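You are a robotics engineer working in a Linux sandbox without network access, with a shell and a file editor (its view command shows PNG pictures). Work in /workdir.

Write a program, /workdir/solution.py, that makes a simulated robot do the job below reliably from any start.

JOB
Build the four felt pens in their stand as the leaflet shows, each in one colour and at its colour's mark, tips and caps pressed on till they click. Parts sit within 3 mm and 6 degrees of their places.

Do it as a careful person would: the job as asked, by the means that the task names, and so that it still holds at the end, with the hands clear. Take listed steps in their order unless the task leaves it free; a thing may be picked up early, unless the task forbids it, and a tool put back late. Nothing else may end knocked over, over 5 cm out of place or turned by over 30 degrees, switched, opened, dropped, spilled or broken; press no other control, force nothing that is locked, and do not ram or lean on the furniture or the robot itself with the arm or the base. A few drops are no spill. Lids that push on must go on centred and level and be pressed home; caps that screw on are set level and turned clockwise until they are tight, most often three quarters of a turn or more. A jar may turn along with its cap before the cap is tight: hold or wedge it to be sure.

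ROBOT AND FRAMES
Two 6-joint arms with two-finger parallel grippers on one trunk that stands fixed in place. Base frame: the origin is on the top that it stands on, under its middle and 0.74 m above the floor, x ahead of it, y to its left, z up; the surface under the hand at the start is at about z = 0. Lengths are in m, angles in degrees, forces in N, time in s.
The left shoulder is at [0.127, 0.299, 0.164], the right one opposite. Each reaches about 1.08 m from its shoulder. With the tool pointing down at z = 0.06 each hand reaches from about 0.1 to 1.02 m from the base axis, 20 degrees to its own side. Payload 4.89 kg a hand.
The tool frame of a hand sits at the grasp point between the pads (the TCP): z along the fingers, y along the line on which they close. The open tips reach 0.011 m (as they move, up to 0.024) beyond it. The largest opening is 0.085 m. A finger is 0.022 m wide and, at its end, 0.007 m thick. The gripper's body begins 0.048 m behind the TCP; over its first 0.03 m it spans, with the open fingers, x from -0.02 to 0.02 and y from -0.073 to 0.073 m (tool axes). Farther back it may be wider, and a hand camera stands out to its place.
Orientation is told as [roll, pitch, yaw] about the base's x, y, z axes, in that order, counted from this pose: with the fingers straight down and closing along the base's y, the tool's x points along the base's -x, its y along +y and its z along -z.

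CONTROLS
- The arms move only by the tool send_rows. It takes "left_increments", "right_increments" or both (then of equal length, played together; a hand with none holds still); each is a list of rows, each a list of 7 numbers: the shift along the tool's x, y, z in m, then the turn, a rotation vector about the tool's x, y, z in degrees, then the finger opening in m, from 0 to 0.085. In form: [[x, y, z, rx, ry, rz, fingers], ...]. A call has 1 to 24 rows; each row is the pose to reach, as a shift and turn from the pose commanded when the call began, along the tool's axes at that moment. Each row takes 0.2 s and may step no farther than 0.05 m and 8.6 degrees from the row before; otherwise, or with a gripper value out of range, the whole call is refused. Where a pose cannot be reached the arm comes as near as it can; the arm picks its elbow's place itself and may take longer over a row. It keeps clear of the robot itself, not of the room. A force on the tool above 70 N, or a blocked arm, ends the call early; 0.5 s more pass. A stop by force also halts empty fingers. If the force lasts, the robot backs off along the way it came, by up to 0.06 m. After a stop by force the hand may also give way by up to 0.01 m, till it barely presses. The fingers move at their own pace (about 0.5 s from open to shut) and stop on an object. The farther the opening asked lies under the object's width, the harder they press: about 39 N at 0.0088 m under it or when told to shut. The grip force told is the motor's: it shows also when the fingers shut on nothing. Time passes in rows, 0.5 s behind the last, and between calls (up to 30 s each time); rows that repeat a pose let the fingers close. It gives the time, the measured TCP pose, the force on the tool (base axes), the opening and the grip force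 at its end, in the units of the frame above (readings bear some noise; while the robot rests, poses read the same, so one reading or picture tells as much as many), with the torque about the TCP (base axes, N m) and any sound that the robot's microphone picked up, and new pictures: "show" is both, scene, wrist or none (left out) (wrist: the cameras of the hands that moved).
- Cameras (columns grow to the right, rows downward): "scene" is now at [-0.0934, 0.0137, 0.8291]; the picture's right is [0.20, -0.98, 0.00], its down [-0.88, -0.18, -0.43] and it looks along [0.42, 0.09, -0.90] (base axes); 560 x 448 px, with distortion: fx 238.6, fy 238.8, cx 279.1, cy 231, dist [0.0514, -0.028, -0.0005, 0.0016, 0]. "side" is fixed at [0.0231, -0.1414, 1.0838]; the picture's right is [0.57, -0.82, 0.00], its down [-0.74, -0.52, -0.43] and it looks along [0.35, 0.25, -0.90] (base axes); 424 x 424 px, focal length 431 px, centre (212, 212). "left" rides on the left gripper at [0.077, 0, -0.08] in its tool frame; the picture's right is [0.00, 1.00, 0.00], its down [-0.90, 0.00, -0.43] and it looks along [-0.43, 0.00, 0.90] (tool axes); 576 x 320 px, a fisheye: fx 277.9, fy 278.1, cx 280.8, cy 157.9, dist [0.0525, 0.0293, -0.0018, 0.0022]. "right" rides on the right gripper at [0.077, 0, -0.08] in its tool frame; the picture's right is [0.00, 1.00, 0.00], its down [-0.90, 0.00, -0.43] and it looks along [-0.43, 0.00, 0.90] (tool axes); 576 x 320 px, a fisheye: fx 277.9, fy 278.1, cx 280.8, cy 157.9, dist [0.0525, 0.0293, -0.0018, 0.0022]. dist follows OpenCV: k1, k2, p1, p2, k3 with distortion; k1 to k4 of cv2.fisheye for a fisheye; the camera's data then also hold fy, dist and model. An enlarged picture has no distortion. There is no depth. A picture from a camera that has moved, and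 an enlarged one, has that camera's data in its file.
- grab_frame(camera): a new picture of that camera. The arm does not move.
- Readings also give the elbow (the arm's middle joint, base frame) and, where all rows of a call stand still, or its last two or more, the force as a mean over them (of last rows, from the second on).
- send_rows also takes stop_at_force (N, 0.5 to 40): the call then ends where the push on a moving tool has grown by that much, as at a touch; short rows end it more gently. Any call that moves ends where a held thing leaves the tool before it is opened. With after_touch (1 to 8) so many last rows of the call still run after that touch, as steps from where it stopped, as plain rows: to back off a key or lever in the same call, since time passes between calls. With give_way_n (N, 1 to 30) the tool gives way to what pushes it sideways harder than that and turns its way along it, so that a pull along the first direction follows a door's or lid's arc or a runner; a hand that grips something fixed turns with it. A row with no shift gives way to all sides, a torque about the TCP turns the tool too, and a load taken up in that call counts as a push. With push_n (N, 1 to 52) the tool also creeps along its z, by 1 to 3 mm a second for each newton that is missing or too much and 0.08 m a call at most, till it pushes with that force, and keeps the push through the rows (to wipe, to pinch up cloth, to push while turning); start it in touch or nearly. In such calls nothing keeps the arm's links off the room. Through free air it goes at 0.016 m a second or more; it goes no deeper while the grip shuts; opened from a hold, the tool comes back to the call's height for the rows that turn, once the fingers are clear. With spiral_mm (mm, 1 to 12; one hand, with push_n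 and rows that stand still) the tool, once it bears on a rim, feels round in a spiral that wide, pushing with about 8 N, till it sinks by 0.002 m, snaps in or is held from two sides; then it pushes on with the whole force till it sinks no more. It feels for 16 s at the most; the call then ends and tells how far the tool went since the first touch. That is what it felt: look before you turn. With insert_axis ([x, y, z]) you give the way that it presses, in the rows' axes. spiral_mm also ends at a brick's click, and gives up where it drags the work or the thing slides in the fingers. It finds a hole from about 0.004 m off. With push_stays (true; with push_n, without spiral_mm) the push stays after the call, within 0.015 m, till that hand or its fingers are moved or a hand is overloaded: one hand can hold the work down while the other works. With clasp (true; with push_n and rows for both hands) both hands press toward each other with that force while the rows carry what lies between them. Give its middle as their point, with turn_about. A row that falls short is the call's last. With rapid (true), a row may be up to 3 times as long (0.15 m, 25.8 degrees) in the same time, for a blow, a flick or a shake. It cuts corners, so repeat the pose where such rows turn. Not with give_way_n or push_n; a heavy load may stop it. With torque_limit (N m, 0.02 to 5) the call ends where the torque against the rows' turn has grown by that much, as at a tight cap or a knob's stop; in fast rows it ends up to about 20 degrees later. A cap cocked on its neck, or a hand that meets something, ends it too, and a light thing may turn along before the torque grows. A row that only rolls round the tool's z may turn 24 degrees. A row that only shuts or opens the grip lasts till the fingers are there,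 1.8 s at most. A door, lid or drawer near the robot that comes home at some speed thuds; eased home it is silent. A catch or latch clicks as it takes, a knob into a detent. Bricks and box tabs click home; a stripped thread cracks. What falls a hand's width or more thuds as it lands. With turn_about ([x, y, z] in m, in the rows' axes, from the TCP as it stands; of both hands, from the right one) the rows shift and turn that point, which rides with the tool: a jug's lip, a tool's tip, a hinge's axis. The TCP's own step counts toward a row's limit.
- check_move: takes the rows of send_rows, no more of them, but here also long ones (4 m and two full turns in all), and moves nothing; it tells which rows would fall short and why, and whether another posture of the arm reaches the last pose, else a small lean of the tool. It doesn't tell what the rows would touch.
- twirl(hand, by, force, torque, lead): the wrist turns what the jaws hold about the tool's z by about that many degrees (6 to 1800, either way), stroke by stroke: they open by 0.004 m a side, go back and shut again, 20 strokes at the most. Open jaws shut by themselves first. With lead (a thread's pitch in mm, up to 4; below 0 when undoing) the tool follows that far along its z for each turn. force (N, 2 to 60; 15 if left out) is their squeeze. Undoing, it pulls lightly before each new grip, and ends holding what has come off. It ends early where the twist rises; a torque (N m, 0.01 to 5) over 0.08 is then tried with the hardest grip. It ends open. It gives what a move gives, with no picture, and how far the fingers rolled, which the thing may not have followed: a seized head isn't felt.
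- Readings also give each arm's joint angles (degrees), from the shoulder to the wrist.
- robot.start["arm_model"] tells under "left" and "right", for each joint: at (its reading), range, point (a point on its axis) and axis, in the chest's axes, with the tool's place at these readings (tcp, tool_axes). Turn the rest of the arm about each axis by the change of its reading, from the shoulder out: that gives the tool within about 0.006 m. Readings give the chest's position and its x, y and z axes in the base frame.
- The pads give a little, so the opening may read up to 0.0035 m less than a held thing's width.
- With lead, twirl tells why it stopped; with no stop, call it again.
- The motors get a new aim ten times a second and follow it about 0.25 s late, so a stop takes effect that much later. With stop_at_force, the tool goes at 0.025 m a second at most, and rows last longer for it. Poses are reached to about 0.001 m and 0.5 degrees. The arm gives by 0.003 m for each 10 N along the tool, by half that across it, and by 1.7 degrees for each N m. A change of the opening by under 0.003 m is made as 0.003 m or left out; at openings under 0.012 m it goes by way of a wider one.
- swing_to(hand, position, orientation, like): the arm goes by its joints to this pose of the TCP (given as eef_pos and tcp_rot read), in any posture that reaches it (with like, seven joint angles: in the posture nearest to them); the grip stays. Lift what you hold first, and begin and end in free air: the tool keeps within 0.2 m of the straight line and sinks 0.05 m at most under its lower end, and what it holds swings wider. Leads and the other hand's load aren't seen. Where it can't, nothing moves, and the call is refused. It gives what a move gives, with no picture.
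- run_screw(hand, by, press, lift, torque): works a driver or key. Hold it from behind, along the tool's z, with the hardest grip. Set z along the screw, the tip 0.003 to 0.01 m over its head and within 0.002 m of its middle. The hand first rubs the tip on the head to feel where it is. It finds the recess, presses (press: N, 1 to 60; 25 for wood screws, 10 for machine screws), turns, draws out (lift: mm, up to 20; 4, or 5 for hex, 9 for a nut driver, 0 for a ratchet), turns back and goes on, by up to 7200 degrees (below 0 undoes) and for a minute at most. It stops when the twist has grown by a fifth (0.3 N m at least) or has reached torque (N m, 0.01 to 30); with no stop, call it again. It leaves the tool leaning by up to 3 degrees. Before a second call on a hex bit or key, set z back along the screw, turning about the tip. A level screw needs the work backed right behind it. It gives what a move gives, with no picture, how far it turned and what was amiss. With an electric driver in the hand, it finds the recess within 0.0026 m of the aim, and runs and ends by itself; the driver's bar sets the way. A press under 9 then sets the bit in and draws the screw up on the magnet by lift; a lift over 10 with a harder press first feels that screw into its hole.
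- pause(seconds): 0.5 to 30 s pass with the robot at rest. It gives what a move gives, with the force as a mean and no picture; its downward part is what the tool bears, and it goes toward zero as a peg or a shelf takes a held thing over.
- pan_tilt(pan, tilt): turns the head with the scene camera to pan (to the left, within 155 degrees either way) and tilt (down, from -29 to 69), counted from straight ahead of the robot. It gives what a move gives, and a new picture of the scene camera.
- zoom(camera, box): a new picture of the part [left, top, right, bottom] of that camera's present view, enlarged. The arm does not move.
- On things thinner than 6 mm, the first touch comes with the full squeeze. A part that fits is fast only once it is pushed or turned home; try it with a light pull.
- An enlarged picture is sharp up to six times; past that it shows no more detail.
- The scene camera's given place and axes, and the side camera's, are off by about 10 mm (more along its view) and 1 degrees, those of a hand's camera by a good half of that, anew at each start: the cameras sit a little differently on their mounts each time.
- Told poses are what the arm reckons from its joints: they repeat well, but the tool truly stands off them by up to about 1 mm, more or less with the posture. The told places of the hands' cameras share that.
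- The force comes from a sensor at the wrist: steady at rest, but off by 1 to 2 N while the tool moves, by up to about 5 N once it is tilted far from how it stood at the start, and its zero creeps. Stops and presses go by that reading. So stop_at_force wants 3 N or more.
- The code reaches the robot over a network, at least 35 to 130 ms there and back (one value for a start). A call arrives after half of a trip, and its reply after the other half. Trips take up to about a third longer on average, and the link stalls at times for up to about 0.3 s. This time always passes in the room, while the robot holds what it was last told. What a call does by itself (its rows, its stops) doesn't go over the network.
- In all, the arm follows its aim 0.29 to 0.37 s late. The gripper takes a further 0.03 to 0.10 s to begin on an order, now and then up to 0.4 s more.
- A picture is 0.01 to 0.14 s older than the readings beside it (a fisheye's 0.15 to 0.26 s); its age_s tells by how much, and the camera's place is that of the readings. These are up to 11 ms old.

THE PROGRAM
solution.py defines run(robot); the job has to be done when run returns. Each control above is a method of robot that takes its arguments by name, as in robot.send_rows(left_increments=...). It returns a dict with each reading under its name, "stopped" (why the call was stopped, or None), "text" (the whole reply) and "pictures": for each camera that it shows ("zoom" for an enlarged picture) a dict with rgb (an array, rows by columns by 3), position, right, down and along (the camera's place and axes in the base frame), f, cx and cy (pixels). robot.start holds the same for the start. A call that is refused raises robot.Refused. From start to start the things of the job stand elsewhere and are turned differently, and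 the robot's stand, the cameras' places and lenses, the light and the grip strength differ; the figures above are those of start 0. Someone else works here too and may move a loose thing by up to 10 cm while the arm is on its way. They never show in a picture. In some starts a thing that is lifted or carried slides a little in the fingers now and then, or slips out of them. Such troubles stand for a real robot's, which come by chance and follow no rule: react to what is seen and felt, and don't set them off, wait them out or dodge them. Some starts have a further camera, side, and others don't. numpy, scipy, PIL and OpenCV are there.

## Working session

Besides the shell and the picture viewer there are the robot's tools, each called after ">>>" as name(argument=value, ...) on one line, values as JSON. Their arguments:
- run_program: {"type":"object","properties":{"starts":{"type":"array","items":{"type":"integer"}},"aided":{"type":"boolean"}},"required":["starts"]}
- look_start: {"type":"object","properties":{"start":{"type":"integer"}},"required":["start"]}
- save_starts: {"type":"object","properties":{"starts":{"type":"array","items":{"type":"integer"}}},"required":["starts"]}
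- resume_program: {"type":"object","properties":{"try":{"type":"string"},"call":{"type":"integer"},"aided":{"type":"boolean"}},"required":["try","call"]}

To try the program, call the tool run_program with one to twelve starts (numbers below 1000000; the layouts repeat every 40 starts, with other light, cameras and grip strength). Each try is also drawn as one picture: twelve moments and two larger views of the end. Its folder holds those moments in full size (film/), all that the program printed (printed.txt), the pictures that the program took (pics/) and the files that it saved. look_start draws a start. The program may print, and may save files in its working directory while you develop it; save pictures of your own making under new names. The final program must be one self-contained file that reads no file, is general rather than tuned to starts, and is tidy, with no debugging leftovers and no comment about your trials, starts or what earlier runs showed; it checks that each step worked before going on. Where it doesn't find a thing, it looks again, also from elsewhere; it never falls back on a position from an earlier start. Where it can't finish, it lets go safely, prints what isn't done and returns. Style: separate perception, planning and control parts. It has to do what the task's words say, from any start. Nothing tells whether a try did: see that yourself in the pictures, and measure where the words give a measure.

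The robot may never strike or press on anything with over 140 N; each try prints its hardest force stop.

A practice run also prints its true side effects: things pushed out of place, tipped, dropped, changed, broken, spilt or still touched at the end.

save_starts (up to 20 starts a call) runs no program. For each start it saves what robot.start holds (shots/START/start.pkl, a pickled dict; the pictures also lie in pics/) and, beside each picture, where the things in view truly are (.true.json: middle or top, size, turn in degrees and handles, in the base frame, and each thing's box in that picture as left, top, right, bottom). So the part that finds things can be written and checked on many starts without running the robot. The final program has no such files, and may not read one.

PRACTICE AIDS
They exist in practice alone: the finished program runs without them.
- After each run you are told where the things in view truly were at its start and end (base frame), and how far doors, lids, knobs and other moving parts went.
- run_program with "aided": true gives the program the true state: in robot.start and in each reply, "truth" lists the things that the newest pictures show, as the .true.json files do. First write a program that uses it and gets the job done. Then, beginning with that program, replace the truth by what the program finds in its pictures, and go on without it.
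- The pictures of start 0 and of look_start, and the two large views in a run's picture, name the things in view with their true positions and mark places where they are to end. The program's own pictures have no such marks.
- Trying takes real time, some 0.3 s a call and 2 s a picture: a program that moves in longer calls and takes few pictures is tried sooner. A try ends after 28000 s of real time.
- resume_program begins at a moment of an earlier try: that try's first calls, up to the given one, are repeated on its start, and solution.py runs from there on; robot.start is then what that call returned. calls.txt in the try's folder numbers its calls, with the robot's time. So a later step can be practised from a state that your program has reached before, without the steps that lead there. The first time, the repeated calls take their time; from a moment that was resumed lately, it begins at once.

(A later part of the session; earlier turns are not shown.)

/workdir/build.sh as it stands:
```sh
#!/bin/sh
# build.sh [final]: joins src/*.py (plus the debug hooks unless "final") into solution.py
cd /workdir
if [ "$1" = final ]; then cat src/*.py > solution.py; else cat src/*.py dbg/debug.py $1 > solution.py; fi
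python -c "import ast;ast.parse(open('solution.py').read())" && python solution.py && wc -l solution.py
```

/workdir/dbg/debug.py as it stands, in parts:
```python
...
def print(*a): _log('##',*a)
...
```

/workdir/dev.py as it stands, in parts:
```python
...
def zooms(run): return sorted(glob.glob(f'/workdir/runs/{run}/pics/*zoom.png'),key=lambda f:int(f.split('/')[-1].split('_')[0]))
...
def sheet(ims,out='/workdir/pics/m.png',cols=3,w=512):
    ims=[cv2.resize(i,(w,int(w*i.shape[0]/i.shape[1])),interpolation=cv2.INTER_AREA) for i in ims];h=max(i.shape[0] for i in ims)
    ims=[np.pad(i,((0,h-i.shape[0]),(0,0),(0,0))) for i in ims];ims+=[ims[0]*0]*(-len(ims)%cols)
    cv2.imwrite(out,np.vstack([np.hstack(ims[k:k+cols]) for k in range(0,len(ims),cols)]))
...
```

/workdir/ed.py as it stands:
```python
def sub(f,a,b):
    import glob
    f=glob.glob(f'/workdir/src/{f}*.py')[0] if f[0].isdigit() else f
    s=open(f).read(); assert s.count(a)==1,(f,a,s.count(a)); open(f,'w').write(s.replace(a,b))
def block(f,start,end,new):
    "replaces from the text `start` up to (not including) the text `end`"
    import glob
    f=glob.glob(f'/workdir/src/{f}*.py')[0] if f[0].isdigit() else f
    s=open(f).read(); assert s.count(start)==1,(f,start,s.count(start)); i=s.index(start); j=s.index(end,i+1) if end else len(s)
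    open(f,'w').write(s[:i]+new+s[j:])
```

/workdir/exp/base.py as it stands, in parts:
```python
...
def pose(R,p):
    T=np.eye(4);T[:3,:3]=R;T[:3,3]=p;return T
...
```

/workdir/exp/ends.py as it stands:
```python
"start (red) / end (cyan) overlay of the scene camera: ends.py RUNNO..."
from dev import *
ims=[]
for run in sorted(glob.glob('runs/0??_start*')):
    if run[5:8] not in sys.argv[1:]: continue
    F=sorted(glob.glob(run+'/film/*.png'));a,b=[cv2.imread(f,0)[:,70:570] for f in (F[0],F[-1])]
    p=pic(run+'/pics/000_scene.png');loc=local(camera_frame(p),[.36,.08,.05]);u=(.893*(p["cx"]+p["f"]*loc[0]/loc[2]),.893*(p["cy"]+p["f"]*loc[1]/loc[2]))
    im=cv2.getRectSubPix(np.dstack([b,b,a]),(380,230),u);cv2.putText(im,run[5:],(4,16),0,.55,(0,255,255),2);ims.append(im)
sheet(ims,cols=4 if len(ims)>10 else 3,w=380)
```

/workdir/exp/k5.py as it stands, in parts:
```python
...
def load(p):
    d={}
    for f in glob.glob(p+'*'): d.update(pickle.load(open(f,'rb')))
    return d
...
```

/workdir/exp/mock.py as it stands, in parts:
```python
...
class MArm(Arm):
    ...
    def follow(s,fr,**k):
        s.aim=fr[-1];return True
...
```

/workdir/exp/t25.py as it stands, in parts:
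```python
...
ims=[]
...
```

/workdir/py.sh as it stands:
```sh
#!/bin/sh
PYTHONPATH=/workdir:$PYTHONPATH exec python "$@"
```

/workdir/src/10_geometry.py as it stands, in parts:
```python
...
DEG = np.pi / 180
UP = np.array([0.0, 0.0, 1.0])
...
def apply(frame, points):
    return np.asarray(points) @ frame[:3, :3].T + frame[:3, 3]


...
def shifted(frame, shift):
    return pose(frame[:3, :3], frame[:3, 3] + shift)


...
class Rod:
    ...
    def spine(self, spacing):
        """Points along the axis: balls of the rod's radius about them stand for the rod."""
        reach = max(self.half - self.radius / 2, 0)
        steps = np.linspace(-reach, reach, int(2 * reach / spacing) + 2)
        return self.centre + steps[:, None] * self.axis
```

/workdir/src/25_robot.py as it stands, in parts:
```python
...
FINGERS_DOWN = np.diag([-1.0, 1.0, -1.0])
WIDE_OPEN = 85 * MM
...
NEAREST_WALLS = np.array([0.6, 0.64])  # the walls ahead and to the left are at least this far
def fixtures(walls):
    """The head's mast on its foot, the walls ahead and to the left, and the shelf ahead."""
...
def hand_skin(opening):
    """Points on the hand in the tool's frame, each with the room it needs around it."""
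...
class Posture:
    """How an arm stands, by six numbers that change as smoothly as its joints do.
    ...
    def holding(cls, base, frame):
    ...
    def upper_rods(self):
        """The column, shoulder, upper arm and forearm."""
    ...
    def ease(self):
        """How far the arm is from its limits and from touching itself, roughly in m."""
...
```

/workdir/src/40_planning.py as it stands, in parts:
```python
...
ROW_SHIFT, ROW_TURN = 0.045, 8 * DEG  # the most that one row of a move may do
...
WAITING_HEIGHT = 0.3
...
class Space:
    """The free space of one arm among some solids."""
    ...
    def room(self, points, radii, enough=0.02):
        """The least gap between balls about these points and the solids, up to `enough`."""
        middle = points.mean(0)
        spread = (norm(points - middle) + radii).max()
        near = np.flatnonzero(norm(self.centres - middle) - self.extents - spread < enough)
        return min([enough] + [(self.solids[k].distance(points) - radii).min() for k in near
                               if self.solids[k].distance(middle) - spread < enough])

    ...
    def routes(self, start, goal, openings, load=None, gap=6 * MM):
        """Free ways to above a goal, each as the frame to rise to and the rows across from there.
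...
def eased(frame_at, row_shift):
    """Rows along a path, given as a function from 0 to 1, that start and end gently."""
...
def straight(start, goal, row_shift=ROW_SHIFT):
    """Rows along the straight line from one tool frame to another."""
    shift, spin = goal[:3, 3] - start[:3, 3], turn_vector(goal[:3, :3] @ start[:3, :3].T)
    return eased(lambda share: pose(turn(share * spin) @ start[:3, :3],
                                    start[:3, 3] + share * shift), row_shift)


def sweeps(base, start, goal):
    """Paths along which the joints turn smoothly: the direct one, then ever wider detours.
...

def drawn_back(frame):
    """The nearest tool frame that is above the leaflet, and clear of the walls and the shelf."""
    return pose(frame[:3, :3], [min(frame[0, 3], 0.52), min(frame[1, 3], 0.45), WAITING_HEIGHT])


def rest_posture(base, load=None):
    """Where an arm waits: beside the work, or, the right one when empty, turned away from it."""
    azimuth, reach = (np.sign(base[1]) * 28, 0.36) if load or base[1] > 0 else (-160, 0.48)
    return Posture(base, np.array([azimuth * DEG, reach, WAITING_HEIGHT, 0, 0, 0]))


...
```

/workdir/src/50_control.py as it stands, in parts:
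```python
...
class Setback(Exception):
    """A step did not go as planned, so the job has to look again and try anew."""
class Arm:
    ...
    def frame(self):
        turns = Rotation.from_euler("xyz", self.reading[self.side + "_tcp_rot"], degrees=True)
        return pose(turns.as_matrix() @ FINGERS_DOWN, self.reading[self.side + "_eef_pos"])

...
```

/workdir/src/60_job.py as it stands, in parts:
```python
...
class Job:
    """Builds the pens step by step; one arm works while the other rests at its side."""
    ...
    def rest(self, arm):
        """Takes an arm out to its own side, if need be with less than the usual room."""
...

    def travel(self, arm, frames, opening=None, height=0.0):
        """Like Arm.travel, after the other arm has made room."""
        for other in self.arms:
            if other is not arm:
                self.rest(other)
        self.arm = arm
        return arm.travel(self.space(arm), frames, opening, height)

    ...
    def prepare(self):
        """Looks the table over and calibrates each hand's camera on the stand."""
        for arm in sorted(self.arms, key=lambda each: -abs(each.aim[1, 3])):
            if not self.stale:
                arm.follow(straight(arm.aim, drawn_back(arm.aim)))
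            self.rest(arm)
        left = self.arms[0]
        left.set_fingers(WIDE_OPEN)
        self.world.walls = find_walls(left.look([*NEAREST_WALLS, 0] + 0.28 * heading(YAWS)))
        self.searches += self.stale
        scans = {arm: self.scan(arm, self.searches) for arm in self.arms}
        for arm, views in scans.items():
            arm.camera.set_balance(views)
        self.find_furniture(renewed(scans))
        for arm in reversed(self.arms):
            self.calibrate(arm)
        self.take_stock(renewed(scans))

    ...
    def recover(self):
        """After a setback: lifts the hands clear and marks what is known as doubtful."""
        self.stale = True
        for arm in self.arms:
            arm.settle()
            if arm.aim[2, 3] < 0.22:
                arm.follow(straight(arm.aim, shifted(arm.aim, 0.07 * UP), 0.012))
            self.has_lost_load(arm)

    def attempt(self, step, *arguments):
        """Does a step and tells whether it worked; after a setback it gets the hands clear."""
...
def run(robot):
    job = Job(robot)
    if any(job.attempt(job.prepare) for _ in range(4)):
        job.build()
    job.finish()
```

```bash
cd /workdir && grep -n -i "class Leaflet" -A28 src/20_kit.py; grep -n "def find_walls" -A32 src/30_perception.py; cat > exp/s31.py <<'EOF'
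from dev import *
seen={}
for run in sorted(glob.glob('runs/0??_start*')):
    st=int(run.split('start')[1])
    try: P=[json.load(open(f'{run}/pics/000_{k}.json'))['position'] for k in('left','right')]
    except Exception: continue
    if not open(run+'/calls.txt').readline().startswith('1 '): continue
    seen.setdefault(st%40,set()).add(tuple(np.round(np.array(P)+[.077,0,-.08],2).ravel()))
for k in sorted(seen):
    if k>=20: print(k,len(seen[k]),[list(map(float,x)) for x in list(seen[k])[:2]])
EOF
./py.sh exp/s31.py; grep -h " walls " runs/03[0-9]_*/log.txt | sed 's/.*walls//' | sort | uniq | head -60 | tr '\n' ' '
```

```text
317:class Leaflet:
318-    """The propped-up sheet; its frame has the origin mid its lower edge and x to its back."""
319-
320-    frame: np.ndarray
321-    width, slant, lean = 0.42, 0.3, 29 * DEG
322-
323-    @cached_property
324-    def solids(self):
325-        """The sheet with a margin that grows toward its top, as a touch of it is not felt."""
326-        sheet = self.frame @ pose(turn([0, self.lean - 3 * DEG, 0]), np.zeros(3))
327-        return [Box(sheet, [-0.01, -self.width / 2 - 0.03, 0],
328-                    [0.2, self.width / 2 + 0.03, self.slant + 0.012])]
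329-
330-    @classmethod
331-    def pattern(cls, x, y):
332-        """Seen from above: 1 along its lower edge, -1 on the table before and beside that."""
333-        outside = np.maximum(-x - 5 * MM, np.abs(y) - cls.width / 2)
334-        table = (outside < 20 * MM) * (1 + 8 * (x > -5 * MM))
335-        return np.where(outside < 0, 1.0, -table) * (x < 0)
336-
337-
301:def find_walls(view):
302-    """How far the table reaches ahead and to the left, by the step to the brighter walls."""
303-    steps, strip = np.arange(0, 0.26, MAP_CELL), np.linspace(-0.18, -0.02, 30)
304-    walls = NEAREST_WALLS.copy()
305-    for axis in (0, 1):
306-        out, along = np.eye(3)[[axis, 1 - axis]]
307-        points = [*NEAREST_WALLS, 0] + steps[:, None, None] * out + strip[:, None] * along
308-        brightness = np.median(view.sample(view.rgb, points).sum(2), axis=1) + 1
309-        gains = brightness[6:] / brightness[:-6]
310-        walls[axis] += steps[gains.argmax()] * (gains.max() > 1.05)
311-    return walls
312-
313-
314-def read_marks(stand, views):
315-    """The number of the hole at each colour's mark."""
316-    spots = stand.marks[:, None] + np.linspace(-10, 10, 5)[:, None] * MM * stand.frame[:3, 0]
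317-    seen = sum((view.sample(view.rgb, spots) * view.frames(spots)[..., None]).sum(1)
318-               for view in views)
319-    tints = np.c_[seen / seen.sum(1, keepdims=True), np.zeros(4)]
320-    return dict(zip(COLOURS, linear_sum_assignment(tints.T, maximize=True)[1]))
321-
322-
323-def face_board(board, views, parts):
324-    """Turns the board end for end if what seemed to be its holes are its pegs."""
325-    def evidence(option):
326-        brightness = [view.sample(view.likeness["paper"], option.holes[None])[0][
327-            view.frames(option.holes)] for view in views]
328-        standing = sum(norm(spots - part.at(0)).min() < 12 * MM for part in parts
329-                       for shape, spots in ((CAP, option.pegs), (TIP, option.holes))
330-                       if part.shape is shape and part.upright)
331-        return standing - np.mean(np.concatenate([[0.5], *brightness]))
332-
333-    return max(board, Board(turned(board.frame, turn(np.pi * UP), board.middle)), key=evidence)
21 1 [[0.53, 0.2, 0.25, 0.66, -0.31, 0.25]]
22 1 [[0.51, 0.23, 0.26, 0.55, -0.11, 0.26]]
23 1 [[0.57, 0.51, 0.28, 0.56, -0.04, 0.34]]
24 1 [[0.45, 0.15, 0.35, 0.56, -0.26, 0.29]]
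26 1 [[0.62, 0.41, 0.25, 0.59, -0.12, 0.26]]
28 1 [[0.54, 0.27, 0.27, 0.61, -0.29, 0.35]]
29 1 [[0.45, 0.47, 0.27, 0.47, 0.01, 0.25]]
30 1 [[0.2, 0.79, 0.29, 0.55, 0.1, 0.25]]
31 1 [[0.7, 0.29, 0.25, 0.58, -0.26, 0.26]]
32 1 [[0.55, 0.28, 0.28, 0.53, -0.19, 0.29]]
33 1 [[0.63, 0.45, 0.31, 0.56, -0.04, 0.25]]
34 1 [[0.52, 0.2, 0.28, 0.53, -0.18, 0.3]]
 [638.0 850.0]  [682.0 788.0]  [688.0 786.0]  [688.0 788.0]  [688.0 802.0]  [694.0 794.0]  [718.0 778.0]  [722.0 728.0]  [726.0 750.0]  [726.0 834.0]  [728.0 728.0]  [728.0 738.0]  [730.0 686.0]  [730.0 776.0]  [730.0 786.0]  [732.0 692.0]  [732.0 738.0]  [732.0 786.0]  [732.0 836.0]  [732.0 854.0]  [734.0 736.0]  [734.0 788.0]  [734.0 804.0]  [734.0 832.0]  [736.0 688.0]  [736.0 774.0]  [738.0 738.0]  [738.0 744.0]  [738.0 844.0]  [738.0 848.0]  [740.0 684.0]  [740.0 790.0]  [740.0 804.0]  [744.0 740.0]  [746.0 748.0]  [750.0 740.0] 
```

```bash
cd /workdir && cat > exp/e40.py <<'EOF'
from ed import *
sub('40','''def drawn_back(frame):
    """The nearest tool frame that is above the leaflet, and clear of the walls and the shelf."""
    return pose(frame[:3, :3], [min(frame[0, 3], 0.52), min(frame[1, 3], 0.45), WAITING_HEIGHT])


def rest_posture(base, load=None):
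    """Where an arm waits: beside the work, or, the right one when empty, turned away from it."""
    azimuth, reach = (np.sign(base[1]) * 28, 0.36) if load or base[1] > 0 else (-160, 0.48)
    return Posture(base, np.array([azimuth * DEG, reach, WAITING_HEIGHT, 0, 0, 0]))
''','''def side_posture(base):
    """An arm drawn in beside the work, clear of the walls wherever they are."""
    return Posture(base, np.array([np.sign(base[1]) * 28 * DEG, 0.36, WAITING_HEIGHT, 0, 0, 0]))


def rest_posture(base, load=None):
    """Where an arm waits: beside the work, or, the right one when empty, turned away from it."""
    if load or base[1] > 0:
        return side_posture(base)
    return Posture(base, np.array([-160 * DEG, 0.48, WAITING_HEIGHT, 0, 0, 0]))


def drawing_in(base, frame):
    """Rows that lift a hand above the leaflet and swing it to its side, away from the walls."""
    raised = shifted(frame, max(WAITING_HEIGHT - frame[2, 3], 0) * UP)
    sweep = next(sweeps(base, raised, side_posture(base).frame))
    return straight(frame, raised) + eased(sweep, ROW_SHIFT)
''')
sub('60','''    def travel(self, arm, frames, opening=None, height=0.0):
''','''    def draw_in(self):
        """Takes the arms to their sides, the outer one first, while the room is still unknown."""
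        for arm in sorted(self.arms, key=lambda each: -abs(each.aim[1, 3])):
            if not arm.follow(drawing_in(arm.base, arm.aim)):
                raise Setback(f"the {arm.side} arm was stopped on the way to its side")

    def travel(self, arm, frames, opening=None, height=0.0):
''')
sub('60','''        for arm in sorted(self.arms, key=lambda each: -abs(each.aim[1, 3])):
            if not self.stale:
                arm.follow(straight(arm.aim, drawn_back(arm.aim)))
            self.rest(arm)
        left = self.arms[0]
''','''        for arm in self.arms:
            self.rest(arm)
        left = self.arms[0]
''')
sub('60','''    job = Job(robot)
    if any(job.attempt(job.prepare) for _ in range(4)):
''','''    job = Job(robot)
    if not job.attempt(job.draw_in):
        job.attempt(job.draw_in)
    if any(job.attempt(job.prepare) for _ in range(4)):
''')
EOF
./py.sh exp/e40.py; cat > exp/s32.py <<'EOF'
from dev import *
B={'left':np.array([.06,.42,.164]),'right':np.array([.06,-.42,.164])}
s=pickle.load(open('shots/0/start.pkl','rb'))
B={k:np.add(s['arm_model'][k]['point'][0],s['chest position']) for k in B};print(B)
starts=[]
for d in glob.glob('shots/*'):
    s=pickle.load(open(d+'/start.pkl','rb'));starts.append((d,s['left_eef_pos'],s['right_eef_pos']))
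for k,v in {21:[0.53,0.2,0.25,0.66,-0.31,0.25],22:[0.51,0.23,0.26,0.55,-0.11,0.26],24:[0.45,0.15,0.35,0.56,-0.26,0.29],29:[0.45,0.47,0.27,0.47,0.01,0.25],31:[0.7,0.29,0.25,0.58,-0.26,0.26],33:[0.63,0.45,0.31,0.56,-0.04,0.25],
   'a':[.05,.85,.25,.5,.2,.25],'b':[.5,-.2,.25,.2,-.79,.3],'c':[.3,.6,.2,.3,-.2,.2],'d':[.35,.75,.36,.7,0,.36],'e':[.3,0,.3,.05,-.85,.3],'f':[.25,.3,.3,.25,-.4,.3]}.items(): starts.append((k,v[:3],v[3:]))
def skin(b,f):
    p=Posture.holding(b,f);h,r=hand_skin(WIDE_OPEN);a,g=p.arm_skin;u=p.upper_rods[2].spine(.04)
    return np.vstack([apply(f,h),a,u]),np.r_[r,g-.01,np.full(len(u),.06)],p
for name,L,R in starts:
    F={'left':pose(FINGERS_DOWN,L),'right':pose(FINGERS_DOWN,R)};out=[]
    for side in sorted(F,key=lambda k:-abs(F[k][1,3])):
        other='left' if side=='right' else 'right'
        rows=drawing_in(B[side],F[side]);sp=Space(B[side],Posture.holding(B[other],F[other]).solids+fixtures([5,5])[:4])
        P,r,_=skin(B[side],F[side]);e0=(P+r[:,None]).max(0);E=[];ease=[];room=[]
        for f in rows:
            P,r,p=skin(B[side],f);E.append((P+r[:,None]).max(0));ease.append(p.ease);room.append(sp.room(P,r,.2))
        E=np.max(E,0);lim=np.maximum(e0,[.6,.64,.645])
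        out.append(f"{side[0]} n{len(rows):2d} over {np.round((E-lim)*1000).astype(int)} ease {min(ease)*1000:.0f} room {min(room)*1000:.0f}");F[side]=rows[-1]
    print(name,' | '.join(out))
sp=Space(B['right'],fixtures(NEAREST_WALLS)+side_posture(B['left']).solids)
print(len(next(sp.routes(side_posture(B['right']).frame,rest_posture(B['right']).frame,[.085]*2))[1]))
EOF
./py.sh exp/s32.py
```

```text
{'left': array([0.1, 0.4, 0.2]), 'right': array([ 0.1, -0.4,  0.2])}
shots/3 l n 8 over [  0 -14  -9] ease 97 room 159 | r n16 over [ -32 -641    0] ease 97 room 159
shots/8 r n11 over [   0 -824  -14] ease 97 room 159 | l n10 over [  0 -22 -14] ease 97 room 159
shots/5 l n 7 over [  0 -22   0] ease 97 room 159 | r n16 over [   8 -650  -12] ease 97 room 159
shots/17 l n11 over [-19 -22   0] ease 97 room 159 | r n12 over [ -11 -757  -13] ease 97 room 159
shots/9 l n 7 over [-92 -16 -20] ease 97 room 150 | r n20 over [  -3 -537  -14] ease 97 room 159
shots/2 l n 7 over [  0   0 -13] ease 97 room 159 | r n19 over [ -41 -540    0] ease 97 room 159
shots/11 l n10 over [  0 -22   0] ease 97 room 159 | r n13 over [   0 -739    0] ease 97 room 159
shots/13 l n 9 over [  0 -20 -14] ease 97 room 159 | r n15 over [   5 -687  -13] ease 97 room 159
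shots/6 l n 7 over [  0  -5 -13] ease 97 room 159 | r n17 over [  12 -616   -7] ease 97 room 159
shots/14 l n 8 over [  0 -22  -7] ease 97 room 159 | r n15 over [   5 -689    0] ease 97 room 159
shots/19 l n 8 over [-68 -22   0] ease 96 room 159 | r n14 over [   3 -710    0] ease 97 room 159
shots/30 l n16 over [-92   0 -20] ease 94 room 157 | r n23 over [  47 -458  -14] ease 92 room 152
shots/7 l n12 over [-74 -22   0] ease 96 room 159 | r n13 over [   0 -742  -14] ease 97 room 159
shots/0 l n 7 over [ 0  0 -1] ease 97 room 159 | r n18 over [ -15 -584    0] ease 96 room 159
shots/10 l n10 over [  0 -22   0] ease 97 room 159 | r n10 over [ -28 -797    0] ease 97 room 159
shots/18 l n11 over [  0 -22 -14] ease 97 room 159 | r n13 over [   0 -758   -7] ease 97 room 159
shots/15 r n 8 over [ -62 -824    0] ease 96 room 159 | l n14 over [  0 -22   0] ease 97 room 159
shots/12 l n 8 over [  0   0 -14] ease 97 room 159 | r n15 over [   0 -704  -13] ease 97 room 159
shots/16 r n10 over [ -28 -796   -4] ease 97 room 159 | l n11 over [-20 -22 -14] ease 97 room 159
shots/4 l n 7 over [ -6 -22 -15] ease 97 room 159 | r n14 over [   4 -690    0] ease 97 room 159
shots/1 r n12 over [   0 -824  -14] ease 97 room 159 | l n13 over [ -3 -22   0] ease 97 room 159
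21 r n11 over [   0 -824  -14] ease 97 room 159 | l n12 over [ -7 -22 -14] ease 97 room 159
22 l n11 over [-27 -22 -14] ease 97 room 150 | r n15 over [   6 -671  -14] ease 97 room 159
24 r n10 over [   0 -821  -14] ease 97 room 159 | l n13 over [-56 -22   0] ease 96 room 159
29 l n 7 over [-88 -20 -20] ease 97 room 159 | r n19 over [  -9 -551  -14] ease 97 room 159
31 l n13 over [  0 -21 -14] ease 97 room 159 | r n11 over [   0 -821  -14] ease 97 room 159
33 l n 9 over [  0  -6 -10] ease 97 room 159 | r n18 over [  14 -601  -13] ease 97 room 159
a l n22 over [-92   0 -20] ease 94 room 83 | r n27 over [  61 -361  -14] ease 54 room 84
b r n16 over [ -92 -820  -20] ease 94 room 83 | l n27 over [ 61 -22 -14] ease 54 room 84
c l n11 over [-92   0 -20] ease 93 room 103 | r n14 over [ -92 -761  -20] ease 97 room 159
d l n12 over [-91   0   0] ease 93 room 159 | r n21 over [   0 -561    0] ease 18 room 159
e r n22 over [ -92 -822  -20] ease 94 room 155 | l n19 over [-69 -22 -14] ease 97 room 155
f r n 9 over [ -92 -697  -20] ease 18 room 32 | l n11 over [-92 -22 -20] ease 62 room 147
34
```

```bash
cd /workdir && cat > exp/e41.py <<'EOF'
from ed import *
sub('40','''    """Rows that lift a hand above the leaflet and swing it to its side, away from the walls."""
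    raised = shifted(frame, max(WAITING_HEIGHT - frame[2, 3], 0) * UP)
    sweep = next(sweeps(base, raised, side_posture(base).frame))
    return straight(frame, raised) + eased(sweep, ROW_SHIFT)
''','''    """Rows that lift a hand above the leaflet, draw it back from the walls and swing it aside."""
    goal, drawn = side_posture(base), Posture.holding(base, frame).values.copy()
    drawn[1:3] = min(drawn[1], goal.reach), WAITING_HEIGHT
    stops = [frame, shifted(frame, max(WAITING_HEIGHT - frame[2, 3], 0) * UP),
             Posture(base, drawn).frame, goal.frame]
    return [row for first, last in zip(stops, stops[1:])
            for row in eased(next(sweeps(base, first, last)), ROW_SHIFT)]
''')
EOF
./py.sh exp/e41.py; ./py.sh exp/s32.py; ./build.sh
```

```text
{'left': array([0.1, 0.4, 0.2]), 'right': array([ 0.1, -0.4,  0.2])}
shots/3 l n13 over [  0 -22  -9] ease 97 room 159 | r n19 over [ -69 -641    0] ease 97 room 159
shots/8 r n16 over [   0 -824  -14] ease 97 room 159 | l n13 over [  0 -22 -14] ease 97 room 159
shots/5 l n11 over [  0 -22   0] ease 97 room 159 | r n20 over [   0 -650  -12] ease 97 room 159
shots/17 l n14 over [-20 -22   0] ease 97 room 159 | r n15 over [ -12 -757  -14] ease 97 room 159
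shots/9 l n 9 over [-92 -16 -20] ease 97 room 150 | r n24 over [ -64 -537  -14] ease 97 room 159
shots/2 l n12 over [  0   0 -13] ease 97 room 157 | r n23 over [ -89 -540    0] ease 97 room 139
shots/11 l n14 over [  0 -22   0] ease 97 room 159 | r n18 over [   0 -739    0] ease 97 room 159
shots/13 l n14 over [  0 -22 -14] ease 97 room 159 | r n19 over [   0 -687  -14] ease 97 room 159
shots/6 l n12 over [  0  -5 -13] ease 97 room 159 | r n22 over [   0 -616   -7] ease 97 room 159
shots/14 l n11 over [  0 -22  -7] ease 97 room 159 | r n19 over [   0 -689    0] ease 97 room 159
shots/19 l n10 over [-70 -22   0] ease 96 room 159 | r n18 over [   0 -710    0] ease 97 room 159
shots/30 l n17 over [-92   0 -20] ease 94 room 156 | r n27 over [   0 -458  -14] ease 92 room 152
shots/7 l n13 over [-89 -22   0] ease 96 room 159 | r n18 over [   0 -742  -14] ease 97 room 159
shots/0 l n12 over [ 0  0 -1] ease 97 room 158 | r n22 over [ -64 -584    0] ease 96 room 159
shots/10 l n14 over [  0 -22   0] ease 97 room 159 | r n14 over [ -29 -797    0] ease 97 room 159
shots/18 l n15 over [  0 -22 -13] ease 97 room 159 | r n17 over [   0 -758   -7] ease 97 room 159
shots/15 r n10 over [ -63 -824    0] ease 96 room 159 | l n19 over [  0 -22   0] ease 97 room 159
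shots/12 l n13 over [  0   0 -14] ease 97 room 159 | r n20 over [   0 -704  -14] ease 97 room 159
shots/16 r n14 over [ -28 -796   -4] ease 97 room 159 | l n14 over [-20 -22 -14] ease 97 room 159
shots/4 l n10 over [ -6 -22 -15] ease 97 room 159 | r n19 over [   0 -690    0] ease 97 room 159
shots/1 r n17 over [   0 -824  -14] ease 97 room 159 | l n17 over [ -5 -22   0] ease 97 room 159
21 r n16 over [   0 -824  -14] ease 97 room 159 | l n15 over [ -8 -22 -14] ease 97 room 159
22 l n14 over [-28 -22 -14] ease 97 room 150 | r n19 over [   0 -671  -14] ease 97 room 159
24 r n14 over [   0 -821  -13] ease 97 room 159 | l n16 over [-88 -22   0] ease 96 room 159
29 l n 9 over [-88 -20 -20] ease 97 room 159 | r n23 over [ -68 -551  -13] ease 97 room 159
31 l n17 over [  0 -22 -14] ease 97 room 159 | r n15 over [   0 -821  -14] ease 97 room 159
33 l n14 over [  0 -12 -10] ease 97 room 159 | r n22 over [   0 -601  -13] ease 97 room 159
a l n22 over [-92   0 -20] ease 94 room 83 | r n31 over [  -8 -361  -13] ease 54 room 84
b r n18 over [ -92 -818  -20] ease 94 room 83 | l n31 over [ -8 -22 -13] ease 54 room 84
c l n13 over [-92   0 -20] ease 93 room 103 | r n16 over [ -92 -761  -20] ease 97 room 159
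d l n12 over [-92   0   0] ease 94 room 155 | r n26 over [   0 -561    0] ease 18 room 159
e r n22 over [ -92 -818  -20] ease 94 room 146 | l n22 over [-89 -22 -14] ease 97 room 107
f r n11 over [ -92 -697  -20] ease 18 room 32 | l n13 over [-92 -22 -20] ease 62 room 147
34
2610 solution.py
```

>>> run_program(starts=[30,70,110,71,69], aided=false)

```text
start 30: the program ran to its end; ended at 1383 s after 891 calls; force stops 0; side effects: none; picture: runs/042_start30/film.png
truly, at the start (base frame, m): pen stand middle [0.283, 0.146, 0.015], turned 172.0 degrees; felt pen barrel middle [0.284, 0.385, 0.048], turned -104.0 degrees; ink core middle [0.235, 0.455, 0.039], turned -104.0 degrees; felt pen barrel middle [0.311, 0.494, 0.048], turned -104.0 degrees; ink core middle [0.208, 0.346, 0.039], turned -104.0 degrees; felt pen barrel middle [0.27, 0.331, 0.048], turned -104.0 degrees; ink core middle [0.249, 0.509, 0.039], turned -104.0 degrees; felt pen barrel middle [0.297, 0.439, 0.048], turned -104.0 degrees; ink core middle [0.222, 0.4, 0.039], turned -104.0 degrees; felt pen tip middle [0.171, -0.192, 0.007], turned -26.0 degrees; felt pen cap middle [0.395, -0.134, 0.008], turned -47.0 degrees; felt pen tip middle [0.233, -0.133, 0.027], turned -90.0 degrees; felt pen cap middle [0.277, -0.001, 0.025], turned 82.0 degrees; felt pen tip middle [0.159, -0.056, 0.007], turned 162.0 degrees; felt pen cap middle [0.276, -0.12, 0.025], turned -65.0 degrees; felt pen tip middle [0.233, -0.021, 0.027], turned -90.0 degrees
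truly, at the end (base frame, m): pen stand middle [0.283, 0.146, 0.015], turned 172.0 degrees; felt pen barrel middle [0.359, 0.127, 0.048], turned 0.0 degrees; ink core middle [0.359, 0.127, 0.047], turned 53.0 degrees; felt pen barrel middle [0.307, 0.134, 0.048], turned -43.0 degrees; ink core middle [0.307, 0.134, 0.047], turned 155.0 degrees; felt pen barrel middle [0.256, 0.141, 0.048], turned 76.0 degrees; ink core middle [0.256, 0.142, 0.047], turned 110.0 degrees; felt pen barrel middle [0.205, 0.149, 0.048], turned -44.0 degrees; ink core middle [0.205, 0.149, 0.047], turned 152.0 degrees; felt pen tip middle [0.359, 0.127, 0.103], turned -79.0 degrees; felt pen cap middle [0.358, 0.127, 0.105], turned 172.0 degrees; felt pen cap middle [0.306, 0.134, 0.105], turned 172.0 degrees; felt pen tip middle [0.256, 0.141, 0.103], turned -86.0 degrees; felt pen cap middle [0.255, 0.142, 0.105], turned 172.0 degrees; felt pen cap middle [0.203, 0.149, 0.105], turned 172.0 degrees; barrel block middle [0.259, 0.42, 0.011], turned -104.0 degrees
1383s c891 z93 All four pens are built. (0 setbacks, cpu 55)

start 70: the program ran to its end; ended at 1351 s after 885 calls; force stops 0; side effects: none; picture: runs/042_start70/film.png
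truly, at the start (base frame, m): pen stand middle [0.283, 0.146, 0.015], turned 172.0 degrees; felt pen barrel middle [0.284, 0.385, 0.048], turned -104.0 degrees; ink core middle [0.235, 0.455, 0.039], turned -104.0 degrees; felt pen barrel middle [0.311, 0.494, 0.048], turned -104.0 degrees; ink core middle [0.208, 0.346, 0.039], turned -104.0 degrees; felt pen barrel middle [0.27, 0.331, 0.048], turned -104.0 degrees; ink core middle [0.249, 0.509, 0.039], turned -104.0 degrees; felt pen barrel middle [0.297, 0.439, 0.048], turned -104.0 degrees; ink core middle [0.222, 0.4, 0.039], turned -104.0 degrees; felt pen tip middle [0.171, -0.192, 0.007], turned -26.0 degrees; felt pen cap middle [0.395, -0.134, 0.008], turned -47.0 degrees; felt pen tip middle [0.233, -0.133, 0.027], turned -90.0 degrees; felt pen cap middle [0.277, -0.001, 0.025], turned 82.0 degrees; felt pen tip middle [0.159, -0.056, 0.007], turned 162.0 degrees; felt pen cap middle [0.276, -0.12, 0.025], turned -65.0 degrees; felt pen tip middle [0.233, -0.021, 0.027], turned -90.0 degrees
truly, at the end (base frame, m): pen stand middle [0.283, 0.146, 0.015], turned 172.0 degrees; felt pen barrel middle [0.358, 0.127, 0.048], turned 3.0 degrees; ink core middle [0.358, 0.128, 0.047], turned 43.0 degrees; felt pen barrel middle [0.307, 0.134, 0.048], turned -32.0 degrees; ink core middle [0.308, 0.134, 0.047], turned 147.0 degrees; felt pen barrel middle [0.256, 0.142, 0.048], turned 77.0 degrees; ink core middle [0.256, 0.142, 0.047], turned 102.0 degrees; felt pen barrel middle [0.204, 0.149, 0.048], turned -44.0 degrees; ink core middle [0.204, 0.149, 0.047], turned 150.0 degrees; felt pen tip middle [0.358, 0.127, 0.103], turned -92.0 degrees; felt pen cap middle [0.357, 0.127, 0.105], turned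 171.0 degrees; felt pen cap middle [0.306, 0.135, 0.105], turned 172.0 degrees; felt pen tip middle [0.256, 0.141, 0.103], turned -150.0 degrees; felt pen cap middle [0.255, 0.142, 0.105], turned 172.0 degrees; felt pen tip middle [0.204, 0.149, 0.103], turned -92.0 degrees; felt pen cap middle [0.203, 0.149, 0.105], turned 172.0 degrees
1351s c885 z93 All four pens are built. (0 setbacks, cpu 53)

start 110: the program ran to its end; ended at 1422 s after 885 calls; force stops 0; side effects: none; picture: runs/042_start110/film.png
truly, at the start (base frame, m): pen stand middle [0.283, 0.146, 0.015], turned 172.0 degrees; felt pen barrel middle [0.284, 0.385, 0.048], turned -104.0 degrees; ink core middle [0.235, 0.455, 0.039], turned -104.0 degrees; felt pen barrel middle [0.311, 0.494, 0.048], turned -104.0 degrees; ink core middle [0.208, 0.346, 0.039], turned -104.0 degrees; felt pen barrel middle [0.27, 0.331, 0.048], turned -104.0 degrees; ink core middle [0.249, 0.509, 0.039], turned -104.0 degrees; felt pen barrel middle [0.297, 0.439, 0.048], turned -104.0 degrees; ink core middle [0.222, 0.4, 0.039], turned -104.0 degrees; felt pen tip middle [0.171, -0.192, 0.007], turned -26.0 degrees; felt pen cap middle [0.395, -0.134, 0.008], turned -47.0 degrees; felt pen tip middle [0.233, -0.133, 0.027], turned -90.0 degrees; felt pen cap middle [0.277, -0.001, 0.025], turned 82.0 degrees; felt pen tip middle [0.159, -0.056, 0.007], turned 162.0 degrees; felt pen cap middle [0.276, -0.12, 0.025], turned -65.0 degrees; felt pen tip middle [0.233, -0.021, 0.027], turned -90.0 degrees
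truly, at the end (base frame, m): pen stand middle [0.283, 0.146, 0.015], turned 172.0 degrees; felt pen barrel middle [0.359, 0.127, 0.048], turned 2.0 degrees; ink core middle [0.359, 0.127, 0.047], turned 45.0 degrees; felt pen barrel middle [0.308, 0.134, 0.048], turned -45.0 degrees; ink core middle [0.308, 0.134, 0.047], turned 170.0 degrees; felt pen barrel middle [0.256, 0.142, 0.048], turned 88.0 degrees; ink core middle [0.257, 0.142, 0.047], turned 92.0 degrees; felt pen barrel middle [0.204, 0.149, 0.048], turned -44.0 degrees; ink core middle [0.204, 0.15, 0.047], turned -165.0 degrees; felt pen tip middle [0.359, 0.127, 0.103], turned -103.0 degrees; felt pen cap middle [0.358, 0.127, 0.105], turned 172.0 degrees; felt pen tip middle [0.308, 0.134, 0.103], turned -75.0 degrees; felt pen cap middle [0.306, 0.134, 0.105], turned 172.0 degrees; felt pen tip middle [0.256, 0.141, 0.103], turned -150.0 degrees; felt pen cap middle [0.255, 0.142, 0.105], turned 172.0 degrees; felt pen tip middle [0.204, 0.149, 0.103], turned -60.0 degrees
1422s c885 z93 All four pens are built. (0 setbacks, cpu 58)

start 71: the program ran to its end; ended at 1698 s after 984 calls; force stops 0; side effects: none; picture: runs/042_start71/film.png
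truly, at the start (base frame, m): pen stand middle [0.28, 0.025, 0.015], turned 68.0 degrees; felt pen barrel middle [0.338, 0.253, 0.048], turned -86.0 degrees; ink core middle [0.27, 0.304, 0.039], turned -86.0 degrees; felt pen barrel middle [0.33, 0.365, 0.048], turned -86.0 degrees; ink core middle [0.279, 0.193, 0.039], turned -86.0 degrees; felt pen barrel middle [0.343, 0.197, 0.048], turned -86.0 degrees; ink core middle [0.266, 0.36, 0.039], turned -86.0 degrees; felt pen barrel middle [0.334, 0.309, 0.048], turned -86.0 degrees; ink core middle [0.275, 0.248, 0.039], turned -86.0 degrees; felt pen tip middle [0.241, -0.349, 0.007], turned 68.0 degrees; felt pen cap middle [0.319, -0.213, 0.025], turned -24.0 degrees; felt pen tip middle [0.191, -0.291, 0.007], turned 174.0 degrees; felt pen cap middle [0.417, -0.179, 0.008], turned -90.0 degrees; felt pen tip middle [0.221, -0.204, 0.007], turned -8.0 degrees; felt pen cap middle [0.339, -0.302, 0.025], turned -135.0 degrees; felt pen tip middle [0.283, -0.171, 0.027], turned -90.0 degrees
truly, at the end (base frame, m): pen stand middle [0.28, 0.025, 0.015], turned 68.0 degrees; felt pen barrel middle [0.243, -0.045, 0.048], turned -88.0 degrees; ink core middle [0.244, -0.045, 0.047], turned -113.0 degrees; felt pen barrel middle [0.263, 0.003, 0.048], turned -44.0 degrees; ink core middle [0.263, 0.003, 0.047], turned -31.0 degrees; felt pen barrel middle [0.283, 0.051, 0.048], turned -84.0 degrees; ink core middle [0.283, 0.052, 0.047], turned 164.0 degrees; felt pen barrel middle [0.303, 0.1, 0.048], turned -29.0 degrees; ink core middle [0.303, 0.1, 0.047], turned -16.0 degrees; felt pen tip middle [0.243, -0.045, 0.103], turned -166.0 degrees; felt pen cap middle [0.244, -0.044, 0.105], turned 68.0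 degrees; felt pen tip middle [0.263, 0.003, 0.103], turned 13.0 degrees; felt pen cap middle [0.264, 0.005, 0.105], turned 67.0 degrees; felt pen tip middle [0.283, 0.051, 0.103], turned -31.0 degrees; felt pen cap middle [0.284, 0.053, 0.105], turned 67.0 degrees; felt pen tip middle [0.303, 0.1, 0.104], turned -105.0 degrees
1698s c984 z100 All four pens are built. (0 setbacks, cpu 65)

start 69: the program ran to its end; ended at 1731 s after 992 calls; force stops 0; side effects: none; picture: runs/042_start69/film.png
truly, at the start (base frame, m): pen stand middle [0.212, 0.157, 0.015], turned 174.0 degrees; felt pen barrel middle [0.243, 0.327, 0.048], turned -97.0 degrees; ink core middle [0.187, 0.391, 0.039], turned -97.0 degrees; felt pen barrel middle [0.257, 0.438, 0.048], turned -97.0 degrees; ink core middle [0.172, 0.28, 0.039], turned -97.0 degrees; felt pen barrel middle [0.236, 0.271, 0.048], turned -97.0 degrees; ink core middle [0.194, 0.446, 0.039], turned -97.0 degrees; felt pen barrel middle [0.25, 0.382, 0.048], turned -97.0 degrees; ink core middle [0.179, 0.335, 0.039], turned -97.0 degrees; felt pen tip middle [0.182, -0.225, 0.027], turned -91.0 degrees; felt pen cap middle [0.249, -0.114, 0.041], turned -1.0 degrees; felt pen tip middle [0.183, -0.169, 0.027], turned -91.0 degrees; felt pen cap middle [0.219, -0.068, 0.025], turned -111.0 degrees; felt pen tip middle [0.142, -0.12, 0.007], turned -143.0 degrees; felt pen cap middle [0.293, -0.183, 0.009], turned -173.0 degrees; felt pen tip middle [0.134, -0.078, 0.007], turned 122.0 degrees
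truly, at the end (base frame, m): pen stand middle [0.212, 0.156, 0.015], turned 174.0 degrees; felt pen barrel middle [0.289, 0.14, 0.048], turned 158.0 degrees; ink core middle [0.289, 0.139, 0.047], turned 119.0 degrees; felt pen barrel middle [0.237, 0.146, 0.048], turned 73.0 degrees; ink core middle [0.237, 0.146, 0.047], turned 116.0 degrees; felt pen barrel middle [0.185, 0.151, 0.048], turned 116.0 degrees; ink core middle [0.185, 0.152, 0.047], turned 145.0 degrees; felt pen barrel middle [0.134, 0.157, 0.048], turned 140.0 degrees; ink core middle [0.133, 0.156, 0.047], turned 151.0 degrees; felt pen cap middle [0.288, 0.14, 0.105], turned 174.0 degrees; felt pen cap middle [0.236, 0.146, 0.105], turned 173.0 degrees; felt pen tip middle [0.185, 0.151, 0.104], turned 30.0 degrees; felt pen cap middle [0.184, 0.151, 0.105], turned 174.0 degrees; felt pen tip middle [0.133, 0.157, 0.103], turned 120.0 degrees; felt pen cap middle [0.132, 0.157, 0.105], turned 174.0 degrees; barrel block middle [0.215, 0.359, 0.011], turned -97.0 degrees
1731s c992 z101 All four pens are built. (0 setbacks, cpu 71)
```

```bash
cd /workdir && ./py.sh exp/ends.py 040 042 && ./build.sh final && cp solution.py runs/cand_043.py && cp -r src keep/src_043 && awk 'length>100' solution.py | wc -l; grep -n "drawn_back\|draw_in\|drawing_in" solution.py
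```

```text
2539 solution.py
0
1489:def drawing_in(base, frame):
2016:    def draw_in(self):
2019:            if not arm.follow(drawing_in(arm.base, arm.aim)):
2535:    if not job.attempt(job.draw_in):
2536:        job.attempt(job.draw_in)
```

View /workdir/pics/m.png

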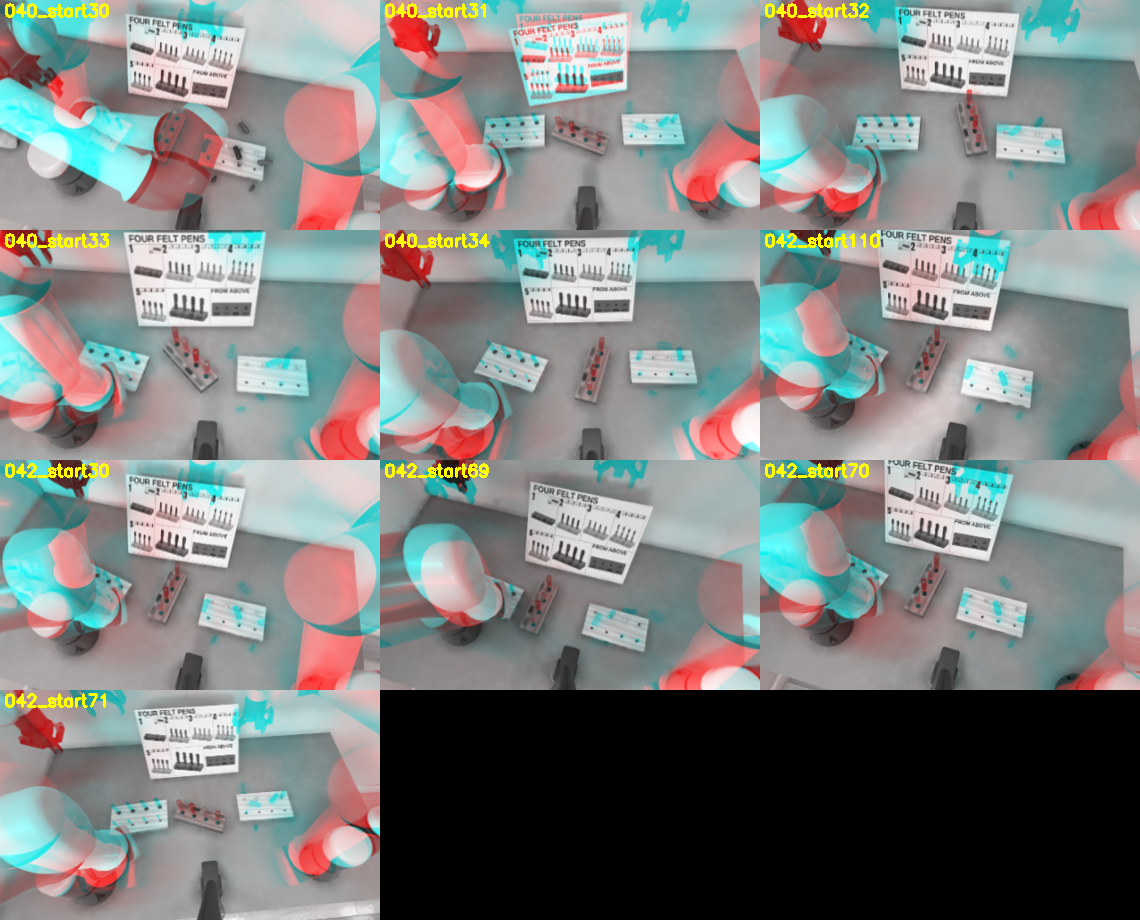

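```bash
cd /workdir && cat > exp/s33.py <<'EOF'
from dev import *
F=sorted(glob.glob('runs/040_start31/film/*.png'));print([f.split('/')[-1] for f in F])
a=cv2.imread(F[0],0);ims=[]
for f in F[1:12]:
    b=cv2.imread(f,0)
    if b.shape!=a.shape: continue
    im=np.dstack([b,b,a])[20:240,180:460].copy();cv2.putText(im,f.split('/')[-1][:12],(4,16),0,.5,(0,255,255),2);ims.append(im)
sheet(ims,cols=4,w=300)
Z=zooms('040_start31')[:9];sheet([cv2.imread(z) for z in Z],'pics/m2.png',cols=3,w=380)
EOF
./py.sh exp/s33.py; head -12 runs/040_start31/calls.txt; grep -h -i "leaflet" runs/042_start71/log.txt | head -5
```

```text
['00_0s.png', '01_51s.png', '02_88s.png', '03_157s.png', '04_277s.png', '05_388s.png', '06_599s.png', '07_782s.png', '08_969s.png', '09_1195s.png', '10_1398s.png', '11_1719s.png']
1 1.9 s send_rows
2 4.9 s send_rows
3 6.2 s send_rows
4 11.1 s send_rows
5 15.9 s send_rows
6 17.4 s send_rows
7 18.6 s send_rows
8 19.7 s pause
9 19.8 s zoom
10 19.9 s check_move
11 22.6 s send_rows
12 23.9 s pause
165s c104 z22 stock Stand [280.0 24.8 0.2] 67.8 Rack [303.3 279.3 -0.2] 94.4 Board [314.7 -254.8 -0.2] -90.0 Leaflet [510.7 42.7 0.0] 1.0 missing []
```

View /workdir/pics/m.png

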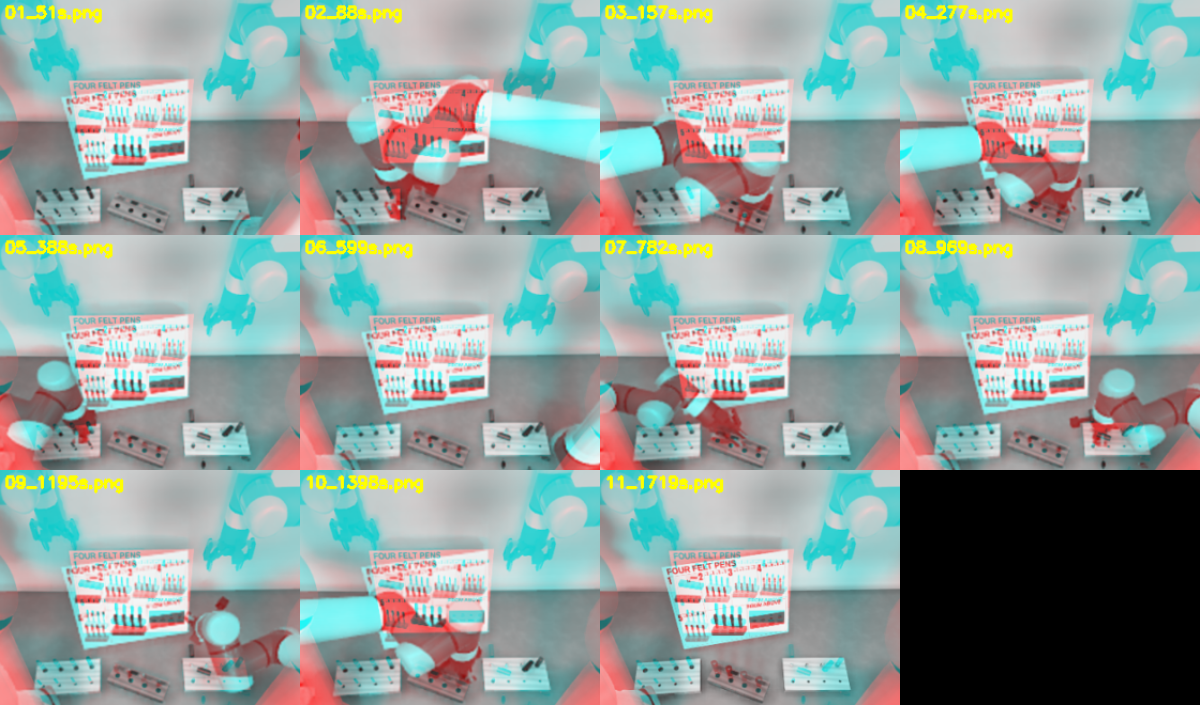

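```bash
cd /workdir && cat > exp/e42.py <<'EOF'
from ed import *
sub('40','''    """Rows that lift a hand above the leaflet, draw it back from the walls and swing it aside."""
''','''    """Moves that lift a hand above the leaflet, draw it back from the walls and swing it aside."""
''')
sub('40','''    return [row for first, last in zip(stops, stops[1:])
            for row in eased(next(sweeps(base, first, last)), ROW_SHIFT)]
''','''    return [eased(next(sweeps(base, *ends)), ROW_SHIFT) for ends in zip(stops, stops[1:])]
''')
sub('60','''            if not arm.follow(drawing_in(arm.base, arm.aim)):
''','''            if not all(map(arm.follow, drawing_in(arm.base, arm.aim))):
''')
EOF
./py.sh exp/e42.py; sed -i 's/rows=drawing_in(B\[side\],F\[side\]);/rows=sum(drawing_in(B[side],F[side]),[]);/' exp/s32.py; ./py.sh exp/s32.py | awk '{print}' | grep -E "shots/30|^31|^a |^34"; ./build.sh final && cp solution.py runs/cand_043.py && rm -rf keep/src_043 && cp -r src keep/src_043 && awk 'length>100' solution.py | wc -l; sed -n 1,30p solution.py
```

```text
shots/30 l n17 over [-92   0 -20] ease 94 room 156 | r n27 over [   0 -458  -14] ease 92 room 152
31 l n17 over [  0 -22 -14] ease 97 room 159 | r n15 over [   0 -821  -14] ease 97 room 159
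a l n22 over [-92   0 -20] ease 94 room 83 | r n31 over [  -8 -361  -13] ease 54 room 84
34
2538 solution.py
0
"""Builds four felt pens in their stand: all barrels, then ink cores, tips and caps.

The file has five parts: geometry, the model of the kit and the robot, perception, planning
and control; the job at the end ties them together. Lengths are in m, angles in radians.
"""
import itertools
from dataclasses import dataclass, replace
from functools import cached_property, lru_cache

import cv2
import numpy as np
from scipy.optimize import least_squares, linear_sum_assignment
from scipy.spatial.transform import Rotation

# ======================================================================================
# Geometry
# ======================================================================================

MM = 0.001
DEG = np.pi / 180
UP = np.array([0.0, 0.0, 1.0])


def norm(vectors):
    return np.sqrt(np.einsum("...i,...i", vectors, vectors))


def unit(vectors):
    vectors = np.asarray(vectors, float)
    return vectors / (norm(vectors)[..., None] + 1e-12)
```

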